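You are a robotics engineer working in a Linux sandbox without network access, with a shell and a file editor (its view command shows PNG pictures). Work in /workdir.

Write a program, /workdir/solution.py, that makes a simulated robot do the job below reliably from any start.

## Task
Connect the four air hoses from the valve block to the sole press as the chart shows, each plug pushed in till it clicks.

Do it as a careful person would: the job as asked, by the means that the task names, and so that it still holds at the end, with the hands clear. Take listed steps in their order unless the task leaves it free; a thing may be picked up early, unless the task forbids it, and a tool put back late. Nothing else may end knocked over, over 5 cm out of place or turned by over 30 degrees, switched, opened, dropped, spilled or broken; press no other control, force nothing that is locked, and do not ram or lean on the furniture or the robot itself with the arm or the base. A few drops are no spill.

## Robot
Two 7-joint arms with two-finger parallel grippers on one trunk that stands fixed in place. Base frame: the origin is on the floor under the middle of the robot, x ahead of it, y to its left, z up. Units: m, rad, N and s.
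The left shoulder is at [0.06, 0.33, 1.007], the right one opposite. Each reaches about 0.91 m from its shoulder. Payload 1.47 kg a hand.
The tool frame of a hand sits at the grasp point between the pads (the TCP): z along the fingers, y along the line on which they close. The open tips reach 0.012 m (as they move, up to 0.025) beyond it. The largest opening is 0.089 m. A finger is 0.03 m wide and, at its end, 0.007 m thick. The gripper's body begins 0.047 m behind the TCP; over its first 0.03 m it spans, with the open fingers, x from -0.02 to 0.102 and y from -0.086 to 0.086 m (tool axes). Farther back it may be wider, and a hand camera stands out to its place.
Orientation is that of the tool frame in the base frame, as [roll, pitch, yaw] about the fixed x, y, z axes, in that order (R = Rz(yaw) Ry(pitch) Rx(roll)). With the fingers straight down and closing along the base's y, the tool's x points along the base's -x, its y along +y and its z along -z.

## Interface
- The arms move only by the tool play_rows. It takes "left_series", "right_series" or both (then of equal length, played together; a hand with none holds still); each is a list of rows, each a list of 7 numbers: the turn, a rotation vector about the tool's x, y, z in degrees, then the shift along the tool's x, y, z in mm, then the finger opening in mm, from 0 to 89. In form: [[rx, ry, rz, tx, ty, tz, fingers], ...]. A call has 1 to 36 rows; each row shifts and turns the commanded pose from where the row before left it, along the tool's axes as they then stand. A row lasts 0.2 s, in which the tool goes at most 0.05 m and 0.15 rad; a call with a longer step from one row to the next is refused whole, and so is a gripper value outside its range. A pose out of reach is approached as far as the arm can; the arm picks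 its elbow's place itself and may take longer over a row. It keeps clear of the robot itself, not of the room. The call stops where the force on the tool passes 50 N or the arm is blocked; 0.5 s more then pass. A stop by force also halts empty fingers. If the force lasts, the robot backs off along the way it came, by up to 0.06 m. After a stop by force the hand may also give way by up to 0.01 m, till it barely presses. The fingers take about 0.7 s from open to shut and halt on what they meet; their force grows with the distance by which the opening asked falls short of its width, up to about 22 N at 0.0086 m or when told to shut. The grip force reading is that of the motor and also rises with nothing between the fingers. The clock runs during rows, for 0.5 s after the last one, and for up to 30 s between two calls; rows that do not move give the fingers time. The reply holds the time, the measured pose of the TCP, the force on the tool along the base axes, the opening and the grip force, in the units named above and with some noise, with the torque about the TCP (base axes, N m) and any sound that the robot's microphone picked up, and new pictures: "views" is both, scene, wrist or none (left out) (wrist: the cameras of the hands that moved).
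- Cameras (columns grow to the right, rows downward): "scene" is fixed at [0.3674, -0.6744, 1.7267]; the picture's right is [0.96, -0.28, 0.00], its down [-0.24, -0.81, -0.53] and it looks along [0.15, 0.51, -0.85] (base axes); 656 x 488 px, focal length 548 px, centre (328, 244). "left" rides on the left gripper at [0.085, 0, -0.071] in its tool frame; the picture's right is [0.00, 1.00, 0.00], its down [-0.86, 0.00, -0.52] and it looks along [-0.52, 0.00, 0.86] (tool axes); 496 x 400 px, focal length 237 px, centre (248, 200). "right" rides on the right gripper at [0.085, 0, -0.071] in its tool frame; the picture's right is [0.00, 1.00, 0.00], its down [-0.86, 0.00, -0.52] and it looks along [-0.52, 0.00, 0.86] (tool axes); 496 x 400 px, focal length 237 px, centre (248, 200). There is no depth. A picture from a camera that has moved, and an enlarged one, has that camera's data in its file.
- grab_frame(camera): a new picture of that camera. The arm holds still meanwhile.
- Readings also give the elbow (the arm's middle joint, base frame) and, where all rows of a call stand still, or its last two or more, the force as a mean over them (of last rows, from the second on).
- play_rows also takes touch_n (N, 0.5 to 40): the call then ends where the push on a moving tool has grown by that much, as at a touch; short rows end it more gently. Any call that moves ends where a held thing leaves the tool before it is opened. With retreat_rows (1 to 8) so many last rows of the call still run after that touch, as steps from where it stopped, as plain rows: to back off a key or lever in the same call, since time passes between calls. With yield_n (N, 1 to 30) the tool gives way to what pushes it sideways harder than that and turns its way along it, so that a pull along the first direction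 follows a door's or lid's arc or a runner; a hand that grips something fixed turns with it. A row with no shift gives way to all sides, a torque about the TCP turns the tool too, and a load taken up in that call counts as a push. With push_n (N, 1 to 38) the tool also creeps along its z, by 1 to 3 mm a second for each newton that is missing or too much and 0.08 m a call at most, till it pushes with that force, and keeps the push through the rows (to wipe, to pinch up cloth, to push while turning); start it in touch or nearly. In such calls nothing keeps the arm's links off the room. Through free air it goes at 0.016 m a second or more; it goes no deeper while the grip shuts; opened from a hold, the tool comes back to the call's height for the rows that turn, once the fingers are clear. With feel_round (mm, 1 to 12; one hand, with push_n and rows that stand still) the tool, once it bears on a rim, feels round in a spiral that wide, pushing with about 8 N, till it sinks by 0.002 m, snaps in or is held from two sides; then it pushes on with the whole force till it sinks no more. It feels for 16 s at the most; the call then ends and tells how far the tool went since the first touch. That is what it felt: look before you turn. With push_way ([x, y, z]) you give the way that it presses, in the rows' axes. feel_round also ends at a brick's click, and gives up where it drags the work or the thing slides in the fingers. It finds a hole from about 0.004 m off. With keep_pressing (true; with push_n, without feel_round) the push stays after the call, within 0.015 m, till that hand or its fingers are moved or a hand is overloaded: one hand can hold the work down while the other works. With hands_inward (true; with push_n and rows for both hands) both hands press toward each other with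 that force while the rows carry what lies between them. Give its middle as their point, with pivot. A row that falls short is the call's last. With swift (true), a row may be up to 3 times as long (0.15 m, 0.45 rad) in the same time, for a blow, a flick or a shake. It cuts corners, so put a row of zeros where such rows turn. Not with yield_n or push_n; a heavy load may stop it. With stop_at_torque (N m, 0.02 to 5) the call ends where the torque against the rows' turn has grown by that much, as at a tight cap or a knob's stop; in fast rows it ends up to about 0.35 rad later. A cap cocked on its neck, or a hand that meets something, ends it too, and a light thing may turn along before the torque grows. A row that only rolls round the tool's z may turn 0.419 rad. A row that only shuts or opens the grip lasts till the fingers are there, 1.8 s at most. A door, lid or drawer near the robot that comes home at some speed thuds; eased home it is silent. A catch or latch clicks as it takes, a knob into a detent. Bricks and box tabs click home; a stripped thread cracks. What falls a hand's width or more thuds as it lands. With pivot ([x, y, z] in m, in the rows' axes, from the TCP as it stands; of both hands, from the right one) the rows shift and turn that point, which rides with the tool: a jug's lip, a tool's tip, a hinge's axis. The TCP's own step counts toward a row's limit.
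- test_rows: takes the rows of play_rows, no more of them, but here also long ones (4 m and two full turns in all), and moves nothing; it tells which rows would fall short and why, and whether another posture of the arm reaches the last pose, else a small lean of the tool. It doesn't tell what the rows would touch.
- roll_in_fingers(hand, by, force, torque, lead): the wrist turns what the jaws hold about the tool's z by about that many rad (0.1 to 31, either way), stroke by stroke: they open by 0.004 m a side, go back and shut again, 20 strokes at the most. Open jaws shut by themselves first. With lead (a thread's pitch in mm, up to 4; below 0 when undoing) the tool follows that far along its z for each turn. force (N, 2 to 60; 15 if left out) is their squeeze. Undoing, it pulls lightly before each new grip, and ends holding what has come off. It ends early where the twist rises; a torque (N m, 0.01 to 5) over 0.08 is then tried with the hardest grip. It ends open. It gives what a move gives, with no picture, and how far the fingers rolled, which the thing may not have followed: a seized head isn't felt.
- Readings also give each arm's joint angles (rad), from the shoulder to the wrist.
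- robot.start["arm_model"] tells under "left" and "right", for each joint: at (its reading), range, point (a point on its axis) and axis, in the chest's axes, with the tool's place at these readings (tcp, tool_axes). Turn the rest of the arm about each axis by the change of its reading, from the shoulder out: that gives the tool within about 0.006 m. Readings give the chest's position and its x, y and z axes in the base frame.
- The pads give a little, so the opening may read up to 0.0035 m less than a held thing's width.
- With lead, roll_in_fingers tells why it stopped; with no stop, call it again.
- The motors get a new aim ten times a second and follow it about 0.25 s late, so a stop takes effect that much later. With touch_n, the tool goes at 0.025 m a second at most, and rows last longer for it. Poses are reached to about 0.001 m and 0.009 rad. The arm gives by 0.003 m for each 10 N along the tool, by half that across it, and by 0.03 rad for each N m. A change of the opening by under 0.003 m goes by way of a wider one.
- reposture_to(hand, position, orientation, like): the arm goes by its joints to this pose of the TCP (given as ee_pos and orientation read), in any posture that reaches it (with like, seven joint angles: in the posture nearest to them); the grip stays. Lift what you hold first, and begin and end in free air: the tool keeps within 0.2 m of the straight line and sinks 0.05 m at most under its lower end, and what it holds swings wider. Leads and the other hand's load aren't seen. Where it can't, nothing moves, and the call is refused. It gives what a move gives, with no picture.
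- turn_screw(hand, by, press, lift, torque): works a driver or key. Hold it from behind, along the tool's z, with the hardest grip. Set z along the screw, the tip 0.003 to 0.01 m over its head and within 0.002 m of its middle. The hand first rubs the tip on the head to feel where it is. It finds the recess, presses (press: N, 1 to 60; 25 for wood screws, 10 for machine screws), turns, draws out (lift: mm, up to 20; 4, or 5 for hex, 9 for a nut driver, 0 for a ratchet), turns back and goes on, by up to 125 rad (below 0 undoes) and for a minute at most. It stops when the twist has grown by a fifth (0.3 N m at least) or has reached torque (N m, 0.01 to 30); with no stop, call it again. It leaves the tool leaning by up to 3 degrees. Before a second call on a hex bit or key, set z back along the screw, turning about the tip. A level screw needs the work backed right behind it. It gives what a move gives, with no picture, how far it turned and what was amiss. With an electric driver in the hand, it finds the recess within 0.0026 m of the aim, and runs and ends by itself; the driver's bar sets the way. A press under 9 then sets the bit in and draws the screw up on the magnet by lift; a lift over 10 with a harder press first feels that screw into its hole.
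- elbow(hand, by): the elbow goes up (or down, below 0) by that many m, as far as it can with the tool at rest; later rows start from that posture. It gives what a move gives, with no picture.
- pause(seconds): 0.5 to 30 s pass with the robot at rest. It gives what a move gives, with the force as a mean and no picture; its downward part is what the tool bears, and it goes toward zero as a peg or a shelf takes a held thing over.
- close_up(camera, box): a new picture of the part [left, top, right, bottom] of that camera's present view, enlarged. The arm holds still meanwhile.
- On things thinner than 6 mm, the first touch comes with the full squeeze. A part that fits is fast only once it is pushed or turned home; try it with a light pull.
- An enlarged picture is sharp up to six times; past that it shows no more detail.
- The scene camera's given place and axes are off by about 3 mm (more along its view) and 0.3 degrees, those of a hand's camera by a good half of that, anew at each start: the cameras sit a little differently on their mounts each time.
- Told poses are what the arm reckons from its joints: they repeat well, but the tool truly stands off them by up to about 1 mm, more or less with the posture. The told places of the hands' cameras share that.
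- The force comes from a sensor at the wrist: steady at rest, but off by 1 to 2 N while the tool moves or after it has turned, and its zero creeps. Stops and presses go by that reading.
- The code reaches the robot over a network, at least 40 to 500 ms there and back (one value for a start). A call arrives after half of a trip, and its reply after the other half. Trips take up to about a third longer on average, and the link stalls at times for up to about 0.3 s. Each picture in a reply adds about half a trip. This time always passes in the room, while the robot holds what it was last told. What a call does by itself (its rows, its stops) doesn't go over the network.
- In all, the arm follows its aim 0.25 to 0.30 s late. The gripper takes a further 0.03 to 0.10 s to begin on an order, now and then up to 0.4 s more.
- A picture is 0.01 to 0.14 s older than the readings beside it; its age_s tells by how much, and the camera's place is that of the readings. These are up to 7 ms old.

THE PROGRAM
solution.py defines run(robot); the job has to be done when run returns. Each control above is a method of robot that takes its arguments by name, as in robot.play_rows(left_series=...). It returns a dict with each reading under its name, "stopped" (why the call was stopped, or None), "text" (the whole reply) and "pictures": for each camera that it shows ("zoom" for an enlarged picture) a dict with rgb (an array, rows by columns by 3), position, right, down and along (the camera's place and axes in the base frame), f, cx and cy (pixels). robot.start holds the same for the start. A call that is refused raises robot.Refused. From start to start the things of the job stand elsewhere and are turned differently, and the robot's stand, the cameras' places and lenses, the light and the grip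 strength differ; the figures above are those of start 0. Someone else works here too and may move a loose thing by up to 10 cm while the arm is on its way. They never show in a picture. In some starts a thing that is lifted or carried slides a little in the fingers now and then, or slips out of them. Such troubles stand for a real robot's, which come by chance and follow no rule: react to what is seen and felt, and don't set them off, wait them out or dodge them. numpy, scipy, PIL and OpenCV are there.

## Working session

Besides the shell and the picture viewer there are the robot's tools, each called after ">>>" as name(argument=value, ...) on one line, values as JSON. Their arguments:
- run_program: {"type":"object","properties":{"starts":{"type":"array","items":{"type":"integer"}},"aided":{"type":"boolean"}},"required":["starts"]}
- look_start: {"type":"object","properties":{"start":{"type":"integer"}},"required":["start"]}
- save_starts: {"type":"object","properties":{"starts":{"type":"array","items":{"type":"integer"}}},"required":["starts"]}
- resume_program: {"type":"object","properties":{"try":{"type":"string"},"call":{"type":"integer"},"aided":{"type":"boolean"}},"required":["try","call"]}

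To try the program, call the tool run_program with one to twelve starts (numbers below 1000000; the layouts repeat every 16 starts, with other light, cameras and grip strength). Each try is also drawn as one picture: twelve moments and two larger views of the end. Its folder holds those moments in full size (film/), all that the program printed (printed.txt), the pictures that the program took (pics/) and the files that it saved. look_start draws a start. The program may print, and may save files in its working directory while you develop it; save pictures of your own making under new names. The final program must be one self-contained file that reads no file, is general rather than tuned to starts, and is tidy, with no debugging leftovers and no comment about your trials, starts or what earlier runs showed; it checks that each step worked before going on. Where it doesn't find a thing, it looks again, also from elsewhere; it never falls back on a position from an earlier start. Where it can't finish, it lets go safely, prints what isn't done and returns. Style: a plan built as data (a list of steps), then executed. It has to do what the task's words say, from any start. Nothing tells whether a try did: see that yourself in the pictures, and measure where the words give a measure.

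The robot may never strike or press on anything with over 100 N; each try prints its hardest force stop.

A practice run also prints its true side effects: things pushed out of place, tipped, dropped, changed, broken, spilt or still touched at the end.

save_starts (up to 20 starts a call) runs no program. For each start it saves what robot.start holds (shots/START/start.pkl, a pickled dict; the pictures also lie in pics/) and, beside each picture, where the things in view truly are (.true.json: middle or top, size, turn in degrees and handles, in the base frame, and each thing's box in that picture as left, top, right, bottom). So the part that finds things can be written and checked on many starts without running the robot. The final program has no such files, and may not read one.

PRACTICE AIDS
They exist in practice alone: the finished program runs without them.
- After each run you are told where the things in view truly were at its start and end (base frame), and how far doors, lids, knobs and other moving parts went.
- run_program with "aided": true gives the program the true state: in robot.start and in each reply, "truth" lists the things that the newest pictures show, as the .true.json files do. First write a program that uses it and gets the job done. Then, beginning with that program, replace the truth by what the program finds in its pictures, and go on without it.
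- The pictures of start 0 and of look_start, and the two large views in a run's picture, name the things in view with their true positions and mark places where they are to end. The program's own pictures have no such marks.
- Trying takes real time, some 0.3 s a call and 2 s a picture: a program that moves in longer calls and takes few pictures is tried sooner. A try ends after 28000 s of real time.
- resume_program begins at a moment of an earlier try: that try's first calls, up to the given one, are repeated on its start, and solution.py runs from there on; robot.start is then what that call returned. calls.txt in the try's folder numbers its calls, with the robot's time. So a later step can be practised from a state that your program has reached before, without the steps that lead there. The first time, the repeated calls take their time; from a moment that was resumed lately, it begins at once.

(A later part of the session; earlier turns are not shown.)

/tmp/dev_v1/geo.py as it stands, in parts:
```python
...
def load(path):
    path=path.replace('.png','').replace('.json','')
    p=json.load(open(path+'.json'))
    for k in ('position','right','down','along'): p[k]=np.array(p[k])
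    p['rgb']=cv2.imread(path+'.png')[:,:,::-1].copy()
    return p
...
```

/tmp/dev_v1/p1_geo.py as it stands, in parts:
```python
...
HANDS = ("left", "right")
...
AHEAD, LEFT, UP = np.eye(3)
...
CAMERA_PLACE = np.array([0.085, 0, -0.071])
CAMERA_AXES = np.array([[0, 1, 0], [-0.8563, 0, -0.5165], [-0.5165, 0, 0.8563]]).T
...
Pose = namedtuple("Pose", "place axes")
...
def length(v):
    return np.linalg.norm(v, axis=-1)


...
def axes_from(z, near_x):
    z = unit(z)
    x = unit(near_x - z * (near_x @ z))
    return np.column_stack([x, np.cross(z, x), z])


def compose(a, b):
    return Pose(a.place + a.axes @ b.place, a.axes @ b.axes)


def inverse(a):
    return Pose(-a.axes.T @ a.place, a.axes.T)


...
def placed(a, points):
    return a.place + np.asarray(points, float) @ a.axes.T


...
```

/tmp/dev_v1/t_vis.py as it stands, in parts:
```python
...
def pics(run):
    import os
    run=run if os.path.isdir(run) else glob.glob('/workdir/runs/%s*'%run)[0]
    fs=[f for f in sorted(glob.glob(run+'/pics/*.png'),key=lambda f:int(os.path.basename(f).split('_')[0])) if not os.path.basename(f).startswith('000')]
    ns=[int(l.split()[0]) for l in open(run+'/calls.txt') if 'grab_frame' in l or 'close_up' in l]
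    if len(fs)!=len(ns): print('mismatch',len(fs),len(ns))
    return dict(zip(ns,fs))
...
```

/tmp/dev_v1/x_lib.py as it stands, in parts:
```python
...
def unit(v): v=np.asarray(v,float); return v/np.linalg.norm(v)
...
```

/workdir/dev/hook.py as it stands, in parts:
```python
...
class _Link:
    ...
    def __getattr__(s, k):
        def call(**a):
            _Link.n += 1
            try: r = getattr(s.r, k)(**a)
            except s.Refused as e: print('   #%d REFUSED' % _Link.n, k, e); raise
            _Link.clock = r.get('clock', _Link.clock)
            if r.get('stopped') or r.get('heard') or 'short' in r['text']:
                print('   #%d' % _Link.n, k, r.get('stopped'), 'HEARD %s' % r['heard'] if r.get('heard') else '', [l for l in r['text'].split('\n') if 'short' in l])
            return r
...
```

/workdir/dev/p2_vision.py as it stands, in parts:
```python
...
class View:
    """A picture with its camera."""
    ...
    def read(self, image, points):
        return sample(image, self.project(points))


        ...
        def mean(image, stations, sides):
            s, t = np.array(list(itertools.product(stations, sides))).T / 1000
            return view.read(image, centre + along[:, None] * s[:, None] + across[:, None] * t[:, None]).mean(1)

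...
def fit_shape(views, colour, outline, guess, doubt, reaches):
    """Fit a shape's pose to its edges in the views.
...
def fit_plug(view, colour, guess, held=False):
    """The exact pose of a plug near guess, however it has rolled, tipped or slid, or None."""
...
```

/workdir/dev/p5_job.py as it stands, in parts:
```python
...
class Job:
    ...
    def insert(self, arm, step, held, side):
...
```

View /tmp/a.png

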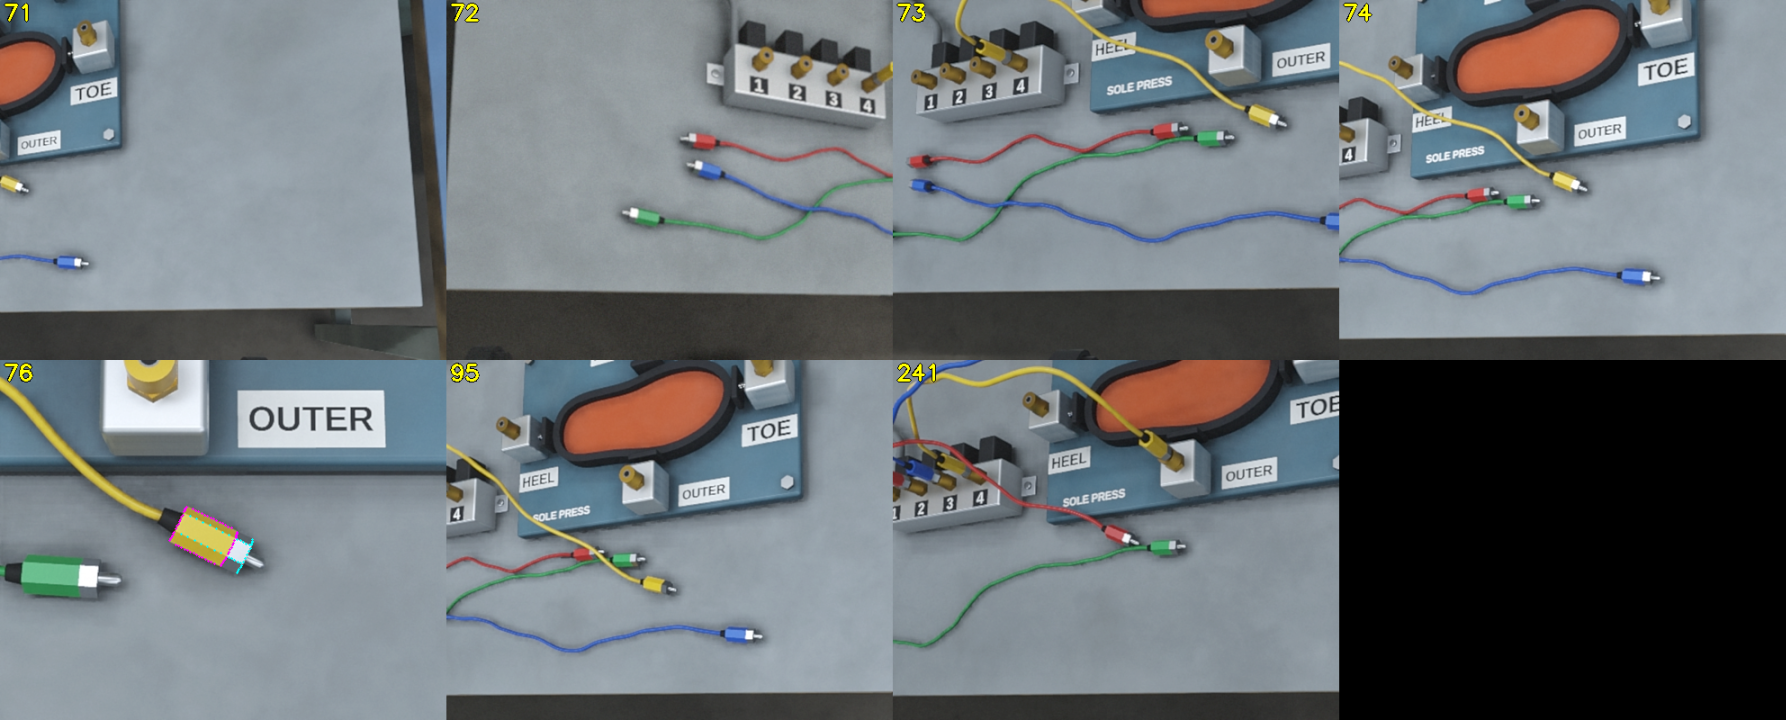

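View /tmp/m.png

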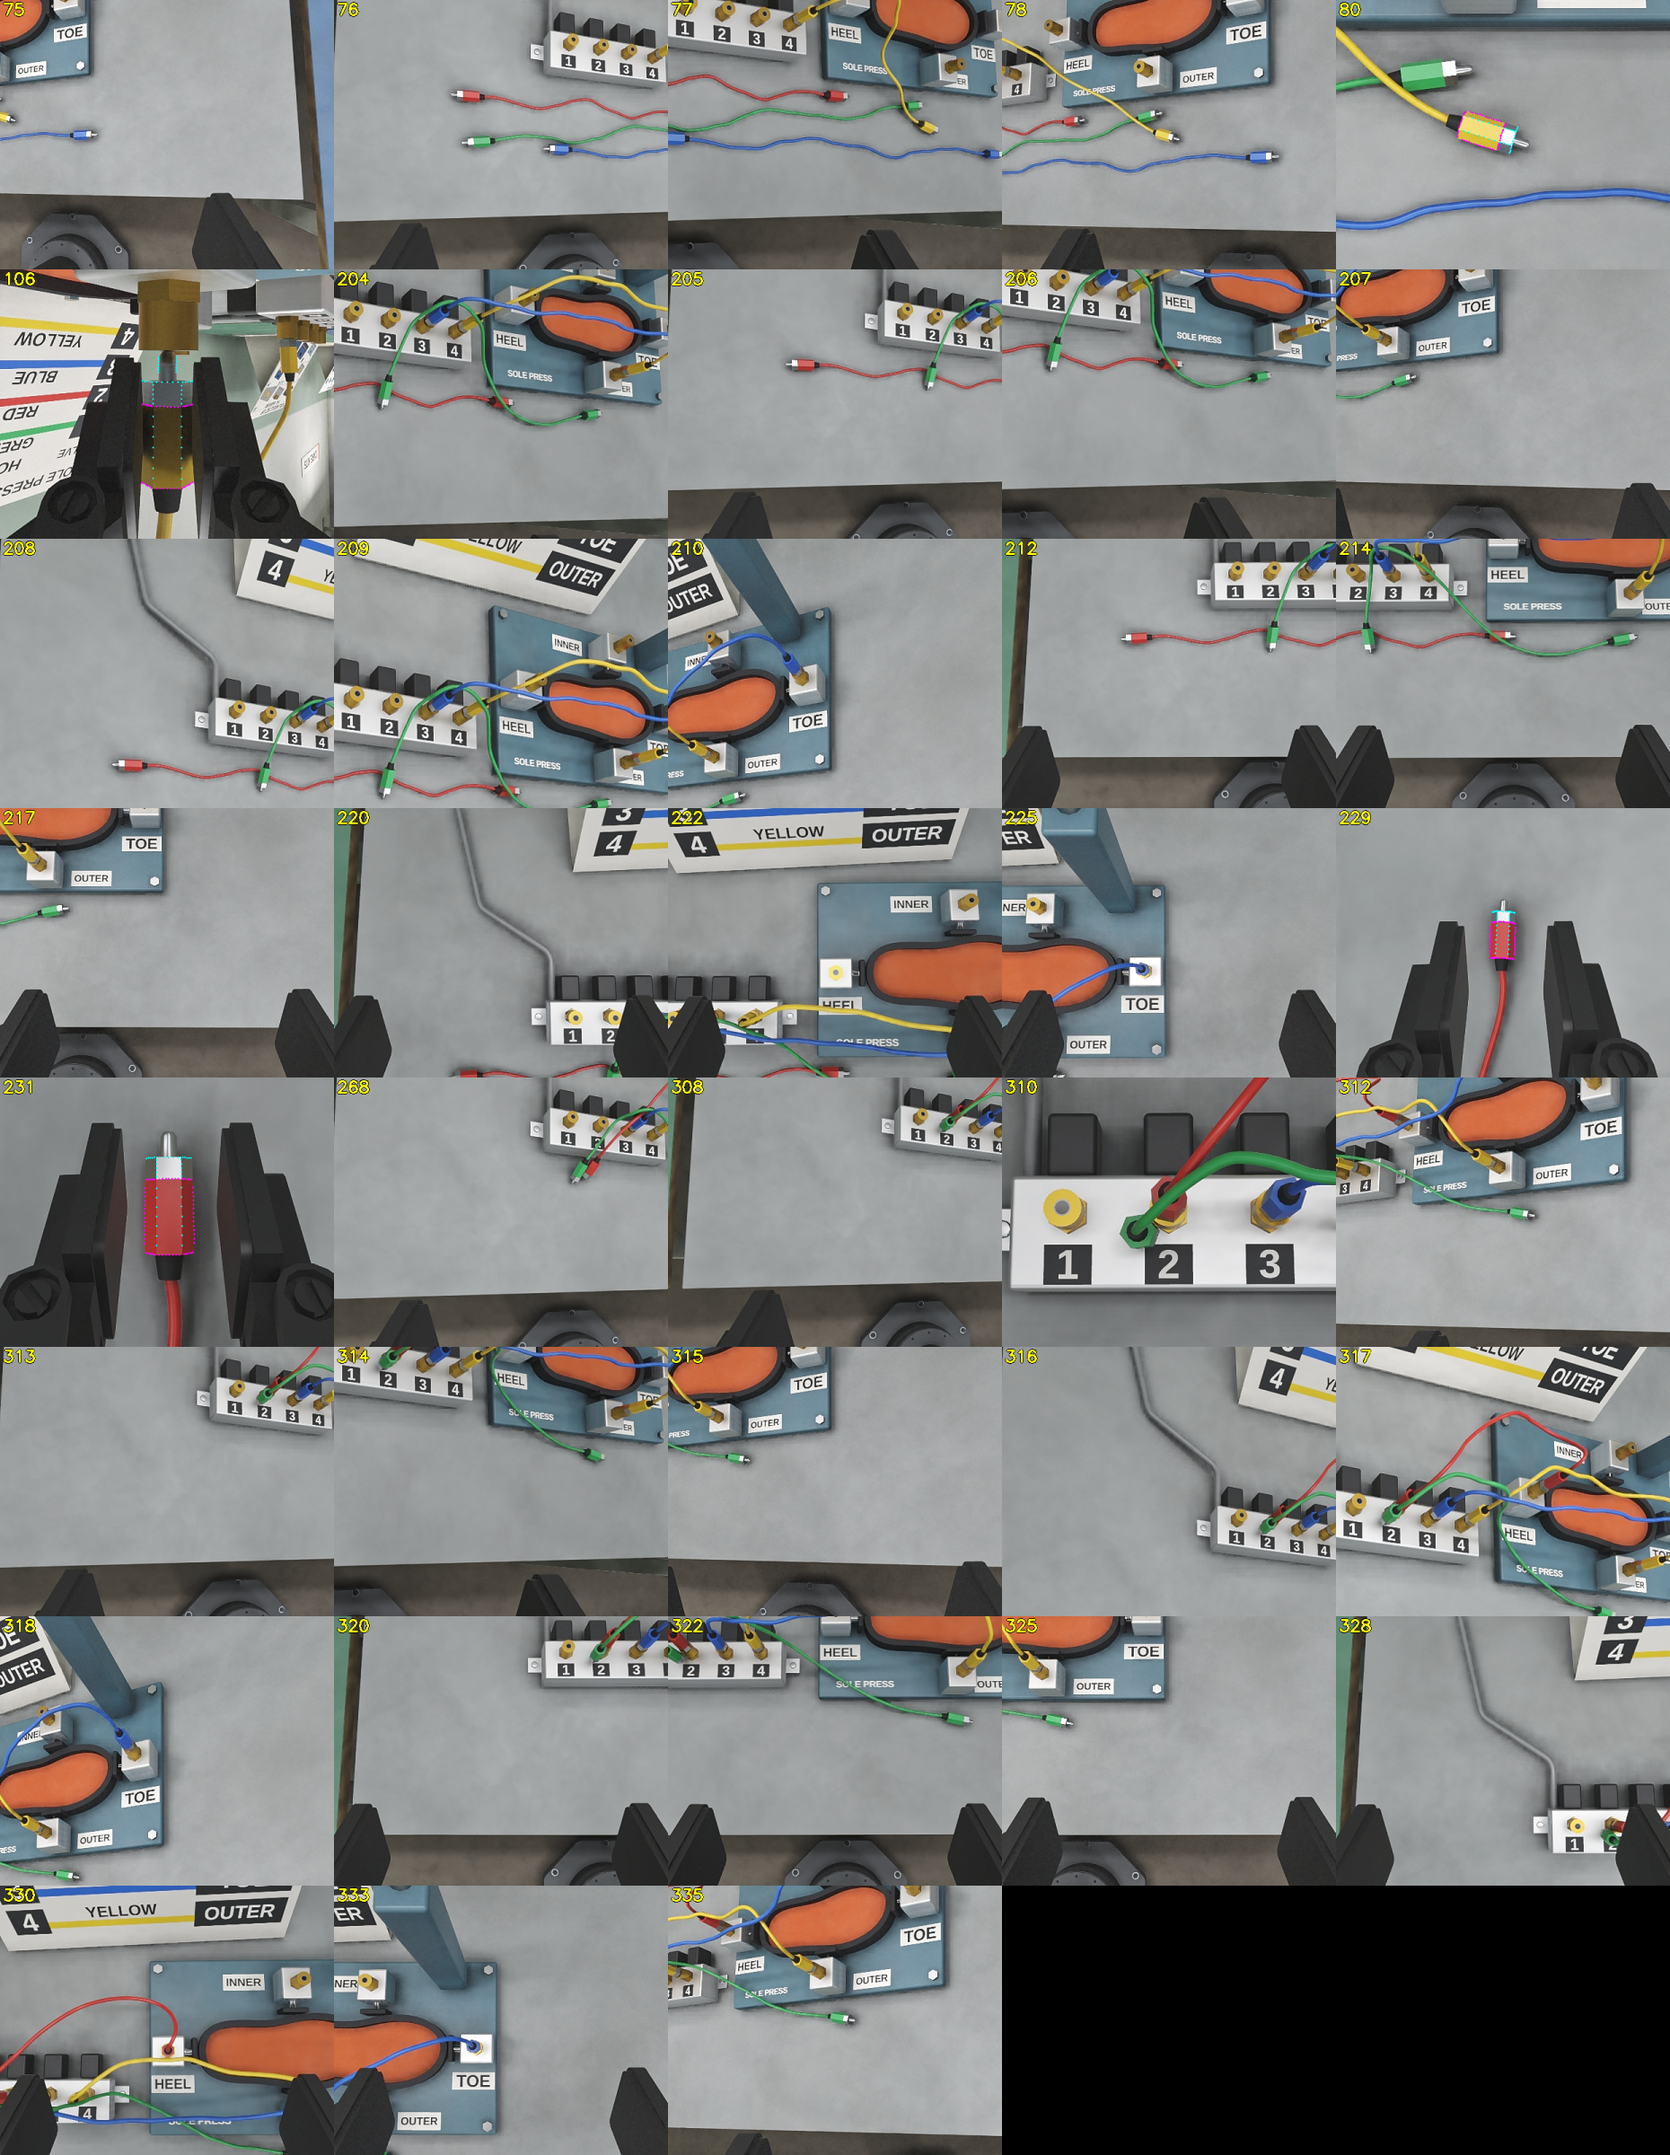

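```bash
cd /workdir; export OMP_NUM_THREADS=1; python dev/show.py 015_start4 130-172 cols=4 s=.9;  awk '/^#129/,/^#169/' runs/015_start4/printed.txt | grep -v "aim-pose" | cut -c1-200; awk '/^#77/,/^#129/' runs/015_start4/printed.txt | sed -n '12,42p' | cut -c1-150
```

```text
#129 t=243 STEP ('blue', '3', 'TOE')
  #131 t=243 find_plugs blue -> [P([0.4497 0.2889 0.748 ] z=[0.035 0.999 0.   ]), P([ 0.4426 -0.2911  0.748 ] z=[-0.035 -0.999  0.   ])]
  #131 t=243 best_routes -> [R(left c1.1 l45 s130)]
     supports [0.98]
  #134 t=251 measure_plug blue -> P([0.4479 0.2939 0.7496] z=[0.002 1.    0.01 ])
     supports [0.99]
  #136 t=254 measure_plug blue -> P([0.4477 0.2938 0.749 ] z=[0.001 1.    0.007])
  #136 t=254 crowded -> True
   #138 play_rows stopped in row 13 (left hand): the force on the tool changed by as much as was asked; the commanded pose now lies on the row's line, as far along as the tool got  []
   #140 grip left 0.04 [0.4481 0.2903 0.7737] w 0.0396 0.0 q [ 0.55  0.39 -0.09  2.27 -0.8   1.06  2.62]
   #141 play_rows stopped in row 9 (left hand): the force on the tool changed by as much as was asked; the commanded pose now lies on the row's line, as far along as the tool got  []
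   #143 grip left 0 [0.4483 0.2897 0.7694] w 0.016 27.8 q [ 0.54  0.4  -0.09  2.26 -0.78  1.05  2.62]
  #143 t=269 take -> P([-0.0116 -0.0006  0.0173] z=[0.709 0.003 0.705])
     supports [0.97]
  #144 t=269 measure_held -> P([-0.0111 -0.0005  0.0167] z=[0.711 0.013 0.703])
     supports [0.95]
  #148 t=277 measure_held -> P([-0.0132 -0.0006  0.017 ] z=[0.719 0.011 0.695])
     socket [0.6043 0.1906 0.798 ] 0.59
     supports [0.98]
  #150 t=279 measure_held -> P([-0.0129 -0.0005  0.0173] z=[0.72  0.011 0.694])
     socket [0.6047 0.1905 0.7979] 0.57
  #150 t=279 line_up -> [[0.6047 0.1905 0.7979], P([-0.0129 -0.0005  0.0173] z=[0.72  0.011 0.694])]
   #162 play_rows None HEARD snap []
  #165 t=304 push -> True
  #165 t=304 push_home -> True
   #166 grip left 0.024 [0.5944 0.2051 0.8206] w 0.024 0.1 q [0.12 0.33 0.01 2.22 1.66 0.52 0.91]
#169 t=321 STEP ('blue', 'TOE', '3')
   #90 grip right 0 [ 0.4845 -0.1398  0.7689] w 0.016 28.0 q [ 0.65  0.65 -0.06  1.75 -0.36  1.28  2.66]
  #90 t=174 take -> P([-0.0125  0.0003  0.0176] z=[0.802 0.006 0.598])
     supports [0.95]
  #91 t=174 measure_held -> P([-0.0127  0.0003  0.0177] z=[0.801 0.005 0.599])
     supports [0.96]
  #95 t=182 measure_held -> P([-0.0133  0.0007  0.0178] z=[0.81  0.007 0.587])
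     socket [ 0.5701 -0.1396  0.8115] 0.82
     supports [0.95]
  #97 t=184 measure_held -> P([-0.0138  0.0005  0.0173] z=[0.812 0.006 0.583])
     socket [ 0.5707 -0.1386  0.811 ] 0.6
  #97 t=184 line_up -> [[ 0.5707 -0.1386  0.811 ], P([-0.0138  0.0005  0.0173] z=[0.812 0.006 0.583])]
      aim-pose [ 0.5 -1.3  0.3] pos [ 0.5596 -0.1574  0.8409] F [0.36 0.68 0.72] w 0.016 27.7
      aim-pose [-0.9 -1.3 -2.6] pos [ 0.561  -0.1574  0.8388] F [-0.31  0.47  4.86] w 0.016 28.3
      aim-pose [-1.5 -1.5 -4. ] pos [ 0.561  -0.1574  0.8387] F [-0.98  0.34  6.87] w 0.016 28.6
      aim-pose [-2.3 -1.6 -5.3] pos [ 0.561  -0.1575  0.8385] F [-0.69  0.46  9.49] w 0.016 27.8
      aim-pose [-0.2 -0.9 -0. ] pos [ 0.5602 -0.1577  0.8393] F [0.86 0.71 1.88] w 0.016 28.0
  #105 t=197 push -> False
     supports [0.94]
  #106 t=197 measure_held -> P([-0.0134  0.0003  0.0178] z=[0.81  0.005 0.587])
  #106 t=197 push_home -> False
     supports [0.97]
  #109 t=201 measure_held -> P([-0.0132  0.0007  0.0177] z=[0.813 0.004 0.582])
     socket [ 0.5699 -0.1398  0.8117] 0.83
     supports [0.96]
  #111 t=203 measure_held -> P([-0.0137  0.0003  0.0177] z=[0.812 0.003 0.584])
     socket [ 0.571  -0.1381  0.8111] 0.6
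  #111 t=203 line_up -> [[ 0.571  -0.1381  0.8111], P([-0.0137  0.0003  0.0177] z=[0.812 0.003 0.584])]
      aim-pose [-0.5 -1.  -0.1] pos [ 0.5592 -0.1599  0.8409] F [0.45 0.7  0.83] w 0.016 28.0
      aim-pose [-0.1 -0.9 -1.3] pos [ 0.5588 -0.16    0.8371] F [-1.11  0.04  3.69] w 0.016 27.9
      aim-pose [-0.8 -1.2 -2.4] pos [ 0.5586 -0.1601  0.8367] F [0.29 0.51 4.44] w 0.016 28.0
      aim-pose [-1.5 -1.4 -3. ] pos [ 0.5588 -0.1601  0.8358] F [-0.08  0.34  5.77] w 0.016 27.7
```

View /tmp/m.png

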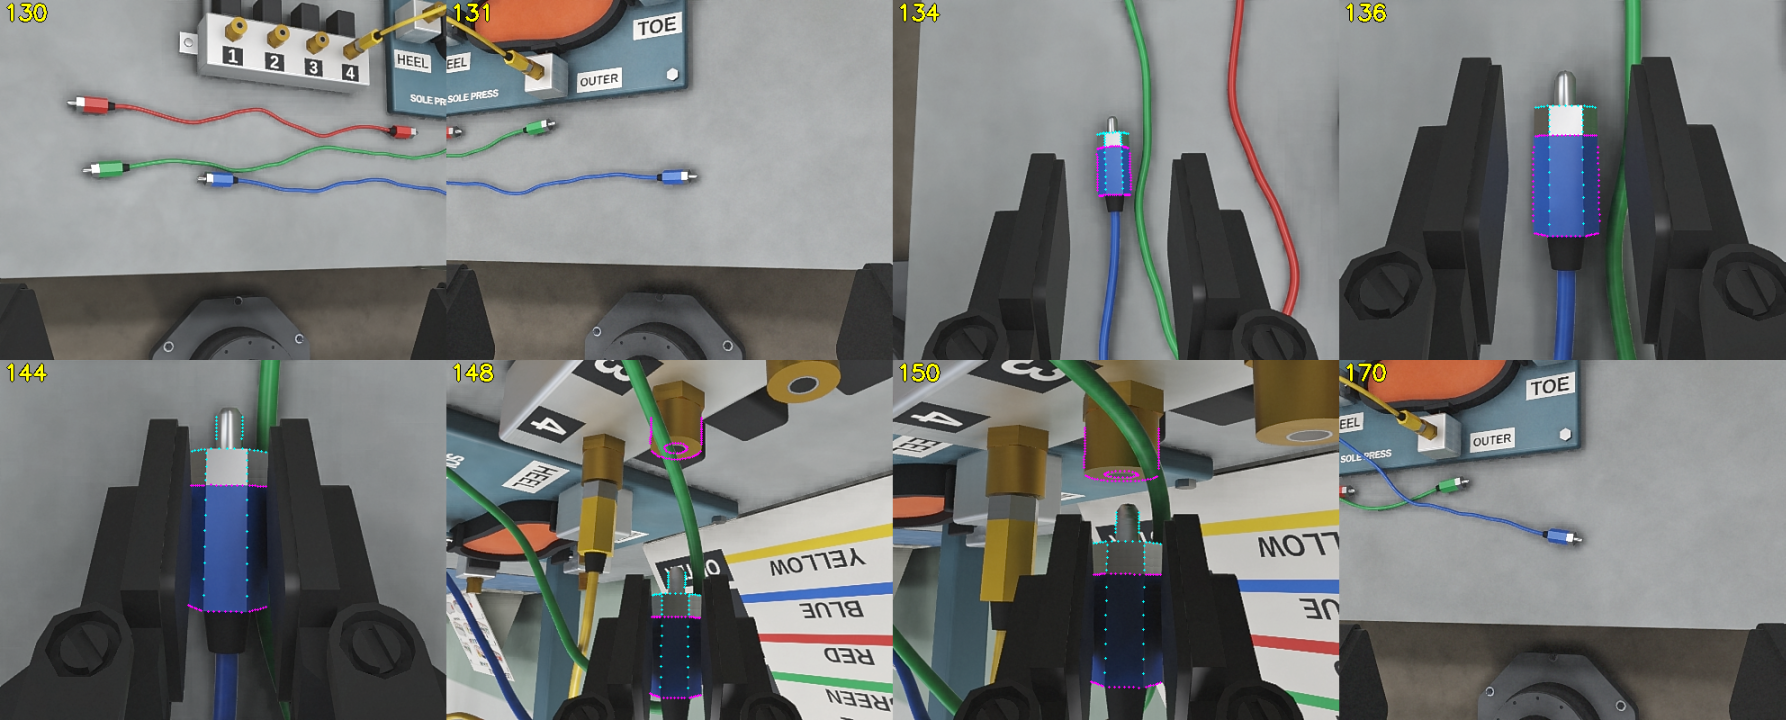

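```bash
cd /workdir; export OMP_NUM_THREADS=1; cat > dev/t_two.py <<'E'
import sys; sys.path.insert(0,'dev')
from t_vis import *
np.set_printoptions(precision=1,suppress=True,linewidth=200)
R=[];Z=[]
for run in sorted(sum((glob.glob('runs/%s*'%a) for a in sys.argv[1:] if a!='-v'),[])):
  P=pics(run);log=pickle.load(open(run+'/log.pkl','rb'))
  st=[e for e in log if e[0]=='state']
  if not st: continue
  CAL=dict(zip(HANDS,st[0][4]));calls={int(l.split()[0]):l for l in open(run+'/calls.txt') if l.split()[0].isdigit()}
  ok=[int(l.split()[0][1:]) for l in open(run+'/printed.txt') if 'push -> True' in l]
  PL={e[1]:e for e in log if e[0]=='plug'};SO={e[1]:e for e in log if e[0]=='socket'};MV={e[1]:e for e in log if e[0]=='move'}
  def view(k):
    p=load(P[k]);return p,View(p,*CAL['left' if 'left' in calls[k] else 'right' if 'right' in calls[k] else min(HANDS,key=lambda h:length(View(p,*CAL[h]).eye-PL[k][4]))])
  for k,e in PL.items():
    if not e[8].get('held') and e[3] is not None and abs(e[3][1][2,2])<.03 and e[3][0][2]<.752:
      q=fit_plug(view(k)[1],e[6],Pose(*e[2]));Z.append((length(e[4]-q.place),q.place[2]-.747))
  for end in ok:
    ks=[k for k in sorted(SO) if k<end][-2:];vs=[];H=[]
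    for k in ks:
        p,v=view(k);e=PL[k];vs.append(v);q=fit_plug(v,e[6],Pose(*e[2]),True) if e[3] is not None else None
        A=v.axes@CAMERA_AXES.T;A=axes_from(A[:,2],A[:,0]);T=Pose(p['position']-A@CAMERA_PLACE,A);H.append(compose(inverse(T),q or Pose(*e[2])))
    T=Pose(*MV[end][4]);pin=placed(compose(T,H[1]),.024*UP);pin0=placed(compose(T,H[0]),.024*UP);r=unit((pin-v.eye)*(1,1,0));s=np.cross(UP,r)
    k0=Pose(*SO[ks[0]][2]);D=(.003,)*3+(1e-4,)*3
    a,sa=fit_shape(vs[:1],'brass',socket_outline,k0,D,(.005,.003,.0015,.0008))
    b,sb=fit_shape(vs,'brass',socket_outline,a,D,(.002,.0012,.0007))
    c,sc=fit_shape(vs[1:],'brass',socket_outline,a,D,(.002,.0012,.0007))
    row=np.array([(x.place-pin)@r for x in(k0,a,b,c)]+[(pin0-pin)@r,(b.place-pin)@s,(b.place-pin)[2]-.0055])*1000;R.append(row)
    if '-v' in sys.argv: print(run[5:],ks,e[6][0],'lean %.0f'%np.degrees(np.arccos(H[1].axes[2,2])),row,'%.2f %.2f'%(sa,sb))
R=np.array(R);np.set_printoptions(precision=2);print('survey high both low held0 side z\nmean',R.mean(0),'\nstd',R.std(0),len(R));np.save('/tmp/R.npy',R)
for w in((0,.5,.5,0),(0,.5,0,.5),(0,.33,.34,.33),(.25,.25,.25,.25),(.33,.33,.34,0)): x=R[:,:4]@w;y=x-R[:,4]/2;print(w,x.mean().round(2),x.std().round(2),np.abs(x).max().round(2),'| held avg',y.mean().round(2),y.std().round(2),np.abs(y).max().round(2))
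Z=np.array(Z)
for lo,hi in((0,.18),(.18,.3),(.3,1)): z=Z[(Z[:,0]>lo)&(Z[:,0]<hi),1]*1000;print('lying z',lo,len(z),len(z) and (z.mean().round(2),z.std().round(2)))
E
python dev/t_two.py 015 -v; head -5 runs/015_start0/calls.txt
```

```text
015_start0 [51, 53] y lean 45 [ 0.3  0.1 -0.7  1.3 -0.1 -0.6  0.1] 0.91 0.59
015_start0 [114, 116] y lean 46 [ 1.1  0.8  0.6  1.2  0.4  0.3 -0.6] 0.83 0.67
015_start0 [151, 153] b lean 45 [0.3 3.  0.1 0.1 0.3 0.1 0.1] 0.88 0.75
015_start0 [185, 187] b lean 46 [ 0.4  0.1  0.2 -0.1 -0.  -0.1  0.2] 0.91 0.66
015_start0 [221, 223] r lean 45 [-0.1  2.8 -0.9 -0.5  0.4 -0.1  0. ] 0.85 0.72
015_start0 [261, 263] r lean 45 [ 0.7  1.5  0.   1.8  0.3 -0.1 -0.1] 0.89 0.50
015_start0 [297, 299] g lean 46 [ 0.1  1.6  0.1  1.3  0.2 -0.  -0.4] 0.89 0.65
015_start0 [333, 335] g lean 46 [-0.2  1.5  0.4  0.2 -0.4  0.3 -0.1] 0.92 0.66
1 2.8 s reposture_to
2 6.0 s reposture_to
3 8.0 s reposture_to
4 8.1 s grab_frame
5 10.0 s reposture_toTraceback (most recent call last):
  File "/workdir/dev/t_two.py", line 16, in <module>
    q=fit_plug(view(k)[1],e[6],Pose(*e[2]));Z.append((length(e[4]-q.place),q.place[2]-.747))
               ~~~~^^^
  File "/workdir/dev/t_two.py", line 13, in view
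    p=load(P[k]);return p,View(p,*CAL['left' if 'left' in calls[k] else 'right' if 'right' in calls[k] else min(HANDS,key=lambda h:length(View(p,*CAL[h]).eye-PL[k][4]))])
           ~^^^
KeyError: 80
```

```bash
cd /workdir; export OMP_NUM_THREADS=1; sed -n 68,80p runs/015_start1/calls.txt; python - <<'E'
def sub(f,a,b,n=1):
    s=open(f).read(); assert s.count(a)>=1,(f,a); open(f,'w').write(s.replace(a,b,n))
sub('dev/t_vis.py',"    if len(fs)!=len(ns)","""    if '/015_' in run:
        for r in [int(l.split()[0][1:]) for l in open(run+'/printed.txt') if 'REFUSED' in l]: ns=[n+(n>=r) for n in ns]
    if len(fs)!=len(ns)""")
sub('dev/hook.py',"print('   #%d REFUSED' % _Link.n, k, e); raise","_Link.n -= 1; print('   #%d REFUSED' % _Link.n, k, e); raise")
E
python dev/t_two.py 015 -v
```

```text
68 98.0 s play_rows
69 99.9 s play_rows
70 103.6 s reposture_to
71 103.8 s close_up
72 104.0 s close_up
73 106.7 s reposture_to
74 106.8 s close_up
75 109.3 s reposture_to
76 109.5 s grab_frame
77 114.7 s reposture_to
78 117.0 s play_rows
79 117.1 s close_up
80 119.3 s play_rows
015_start0 [51, 53] y lean 45 [ 0.3  0.1 -0.7  1.3 -0.1 -0.6  0.1] 0.91 0.59
015_start0 [114, 116] y lean 46 [ 1.1  0.8  0.6  1.2  0.4  0.3 -0.6] 0.83 0.67
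015_start0 [151, 153] b lean 45 [0.3 3.  0.1 0.1 0.3 0.1 0.1] 0.88 0.75
015_start0 [185, 187] b lean 46 [ 0.4  0.1  0.2 -0.1 -0.  -0.1  0.2] 0.91 0.66
015_start0 [221, 223] r lean 45 [-0.1  2.8 -0.9 -0.5  0.4 -0.1  0. ] 0.85 0.72
015_start0 [261, 263] r lean 45 [ 0.7  1.5  0.   1.8  0.3 -0.1 -0.1] 0.89 0.50
015_start0 [297, 299] g lean 46 [ 0.1  1.6  0.1  1.3  0.2 -0.  -0.4] 0.89 0.65
015_start0 [333, 335] g lean 46 [-0.2  1.5  0.4  0.2 -0.4  0.3 -0.1] 0.92 0.66
015_start1 [50, 52] y lean 45 [ 0.1  1.4  0.   1.7 -0.3  0.8  0.5] 0.91 0.71
015_start1 [116, 118] y lean 45 [-0.2  1.3 -0.3 -0.5 -0.1 -0.2  0.5] 0.67 0.61
015_start1 [154, 156] b lean 45 [1.3 2.9 1.2 1.4 0.1 0.  0.2] 0.93 0.63
015_start1 [194, 196] b lean 45 [ 0.1  0.   0.   1.3 -0.1  0.4 -0.3] 0.92 0.68
015_start1 [235, 237] r lean 45 [ 1.5  2.   0.6  0.4 -0.5  0.6  0.7] 0.92 0.70
015_start1 [270, 272] r lean 54 [-2.5  0.9  1.3  0.8 -1.4  0.7 -0.8] 0.85 0.12
015_start1 [310, 312] g lean 46 [-0.2  2.9  0.6  1.7  0.2  0.2  0.2] 0.93 0.74
015_start1 [346, 348] g lean 45 [-0.2 -0.4  0.4  0.7  0.5  0.5 -0.7] 0.80 0.71
015_start4 [56, 58] y lean 45 [ 2.3  0.4 -0.3  1.4  0.  -0.1 -0.4] 0.90 0.72
015_start4 [109, 111] y lean 54 [ 0.3  1.   3.   0.6 -0.4  0.3 -0.5] 0.83 0.60
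015_start4 [148, 150] b lean 46 [-1.3 -2.3 -2.  -2.8 -0.1 -0.5 -0.2] 0.59 0.57
015_start4 [184, 186] b lean 45 [-0.   1.  -0.   0.1 -0.1  0.7  0.1] 0.93 0.78
015_start4 [245, 247] r lean 45 [-1.4  1.6  0.7  1.3 -0.1  0.1  0.9] 0.90 0.69
015_start4 [291, 293] r lean 46 [ 5.3  5.   4.4  4.8 -0.  -0.7  2.4] 0.92 0.41
015_start5 [47, 49] y lean 46 [-0.5  1.5  1.3  2.8  0.   0.  -1.1] 0.93 0.65
015_start5 [109, 111] y lean 45 [-1.5  1.1  0.4 -0.5 -0.3 -0.5 -0. ] 0.42 0.69
015_start5 [144, 146] b lean 46 [ 0.   2.2 -0.5  2.8 -0.3 -0.4  1.3] 0.91 0.40
015_start5 [181, 183] b lean 45 [ 0.2  1.5  0.8  0.8 -0.   0.2 -0.6] 0.94 0.81
015_start5 [217, 219] r lean 45 [-0.9  1.1  0.6  1.3 -0.1 -0.1 -0. ] 0.93 0.68
015_start5 [254, 256] r lean 45 [-0.8  0.8  0.6  0.7  0.2 -0.1  1.1] 0.73 0.55
015_start5 [292, 294] g lean 49 [-0.6 -0.1  0.6  0.9 -0.5  0.  -0. ] 0.92 0.84
015_start5 [328, 330] g lean 45 [-0.4  2.6  0.6  1.8 -0.  -0.2  0.2] 0.95 0.70
survey high both low held0 side z
mean [ 0.1   1.34  0.47  0.96 -0.07  0.05  0.08] 
std [1.34 1.3  1.11 1.29 0.35 0.37 0.7 ] 30
(0, 0.5, 0.5, 0) 0.9 1.06 4.69 | held avg 0.94 1.07 4.7
(0, 0.5, 0, 0.5) 1.15 1.16 4.86 | held avg 1.18 1.15 4.87
(0, 0.33, 0.34, 0.33) 0.92 1.05 4.71 | held avg 0.95 1.06 4.72
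(0.25, 0.25, 0.25, 0.25) 0.72 1.02 4.85 | held avg 0.75 1.01 4.86
(0.33, 0.33, 0.34, 0) 0.63 1.02 4.87 | held avg 0.67 1.01 4.89
lying z 0 28 (np.float64(1.18), np.float64(0.62))
lying z 0.18 27 (np.float64(1.86), np.float64(0.94))
lying z 0.3 19 (np.float64(0.96), np.float64(0.81))
```

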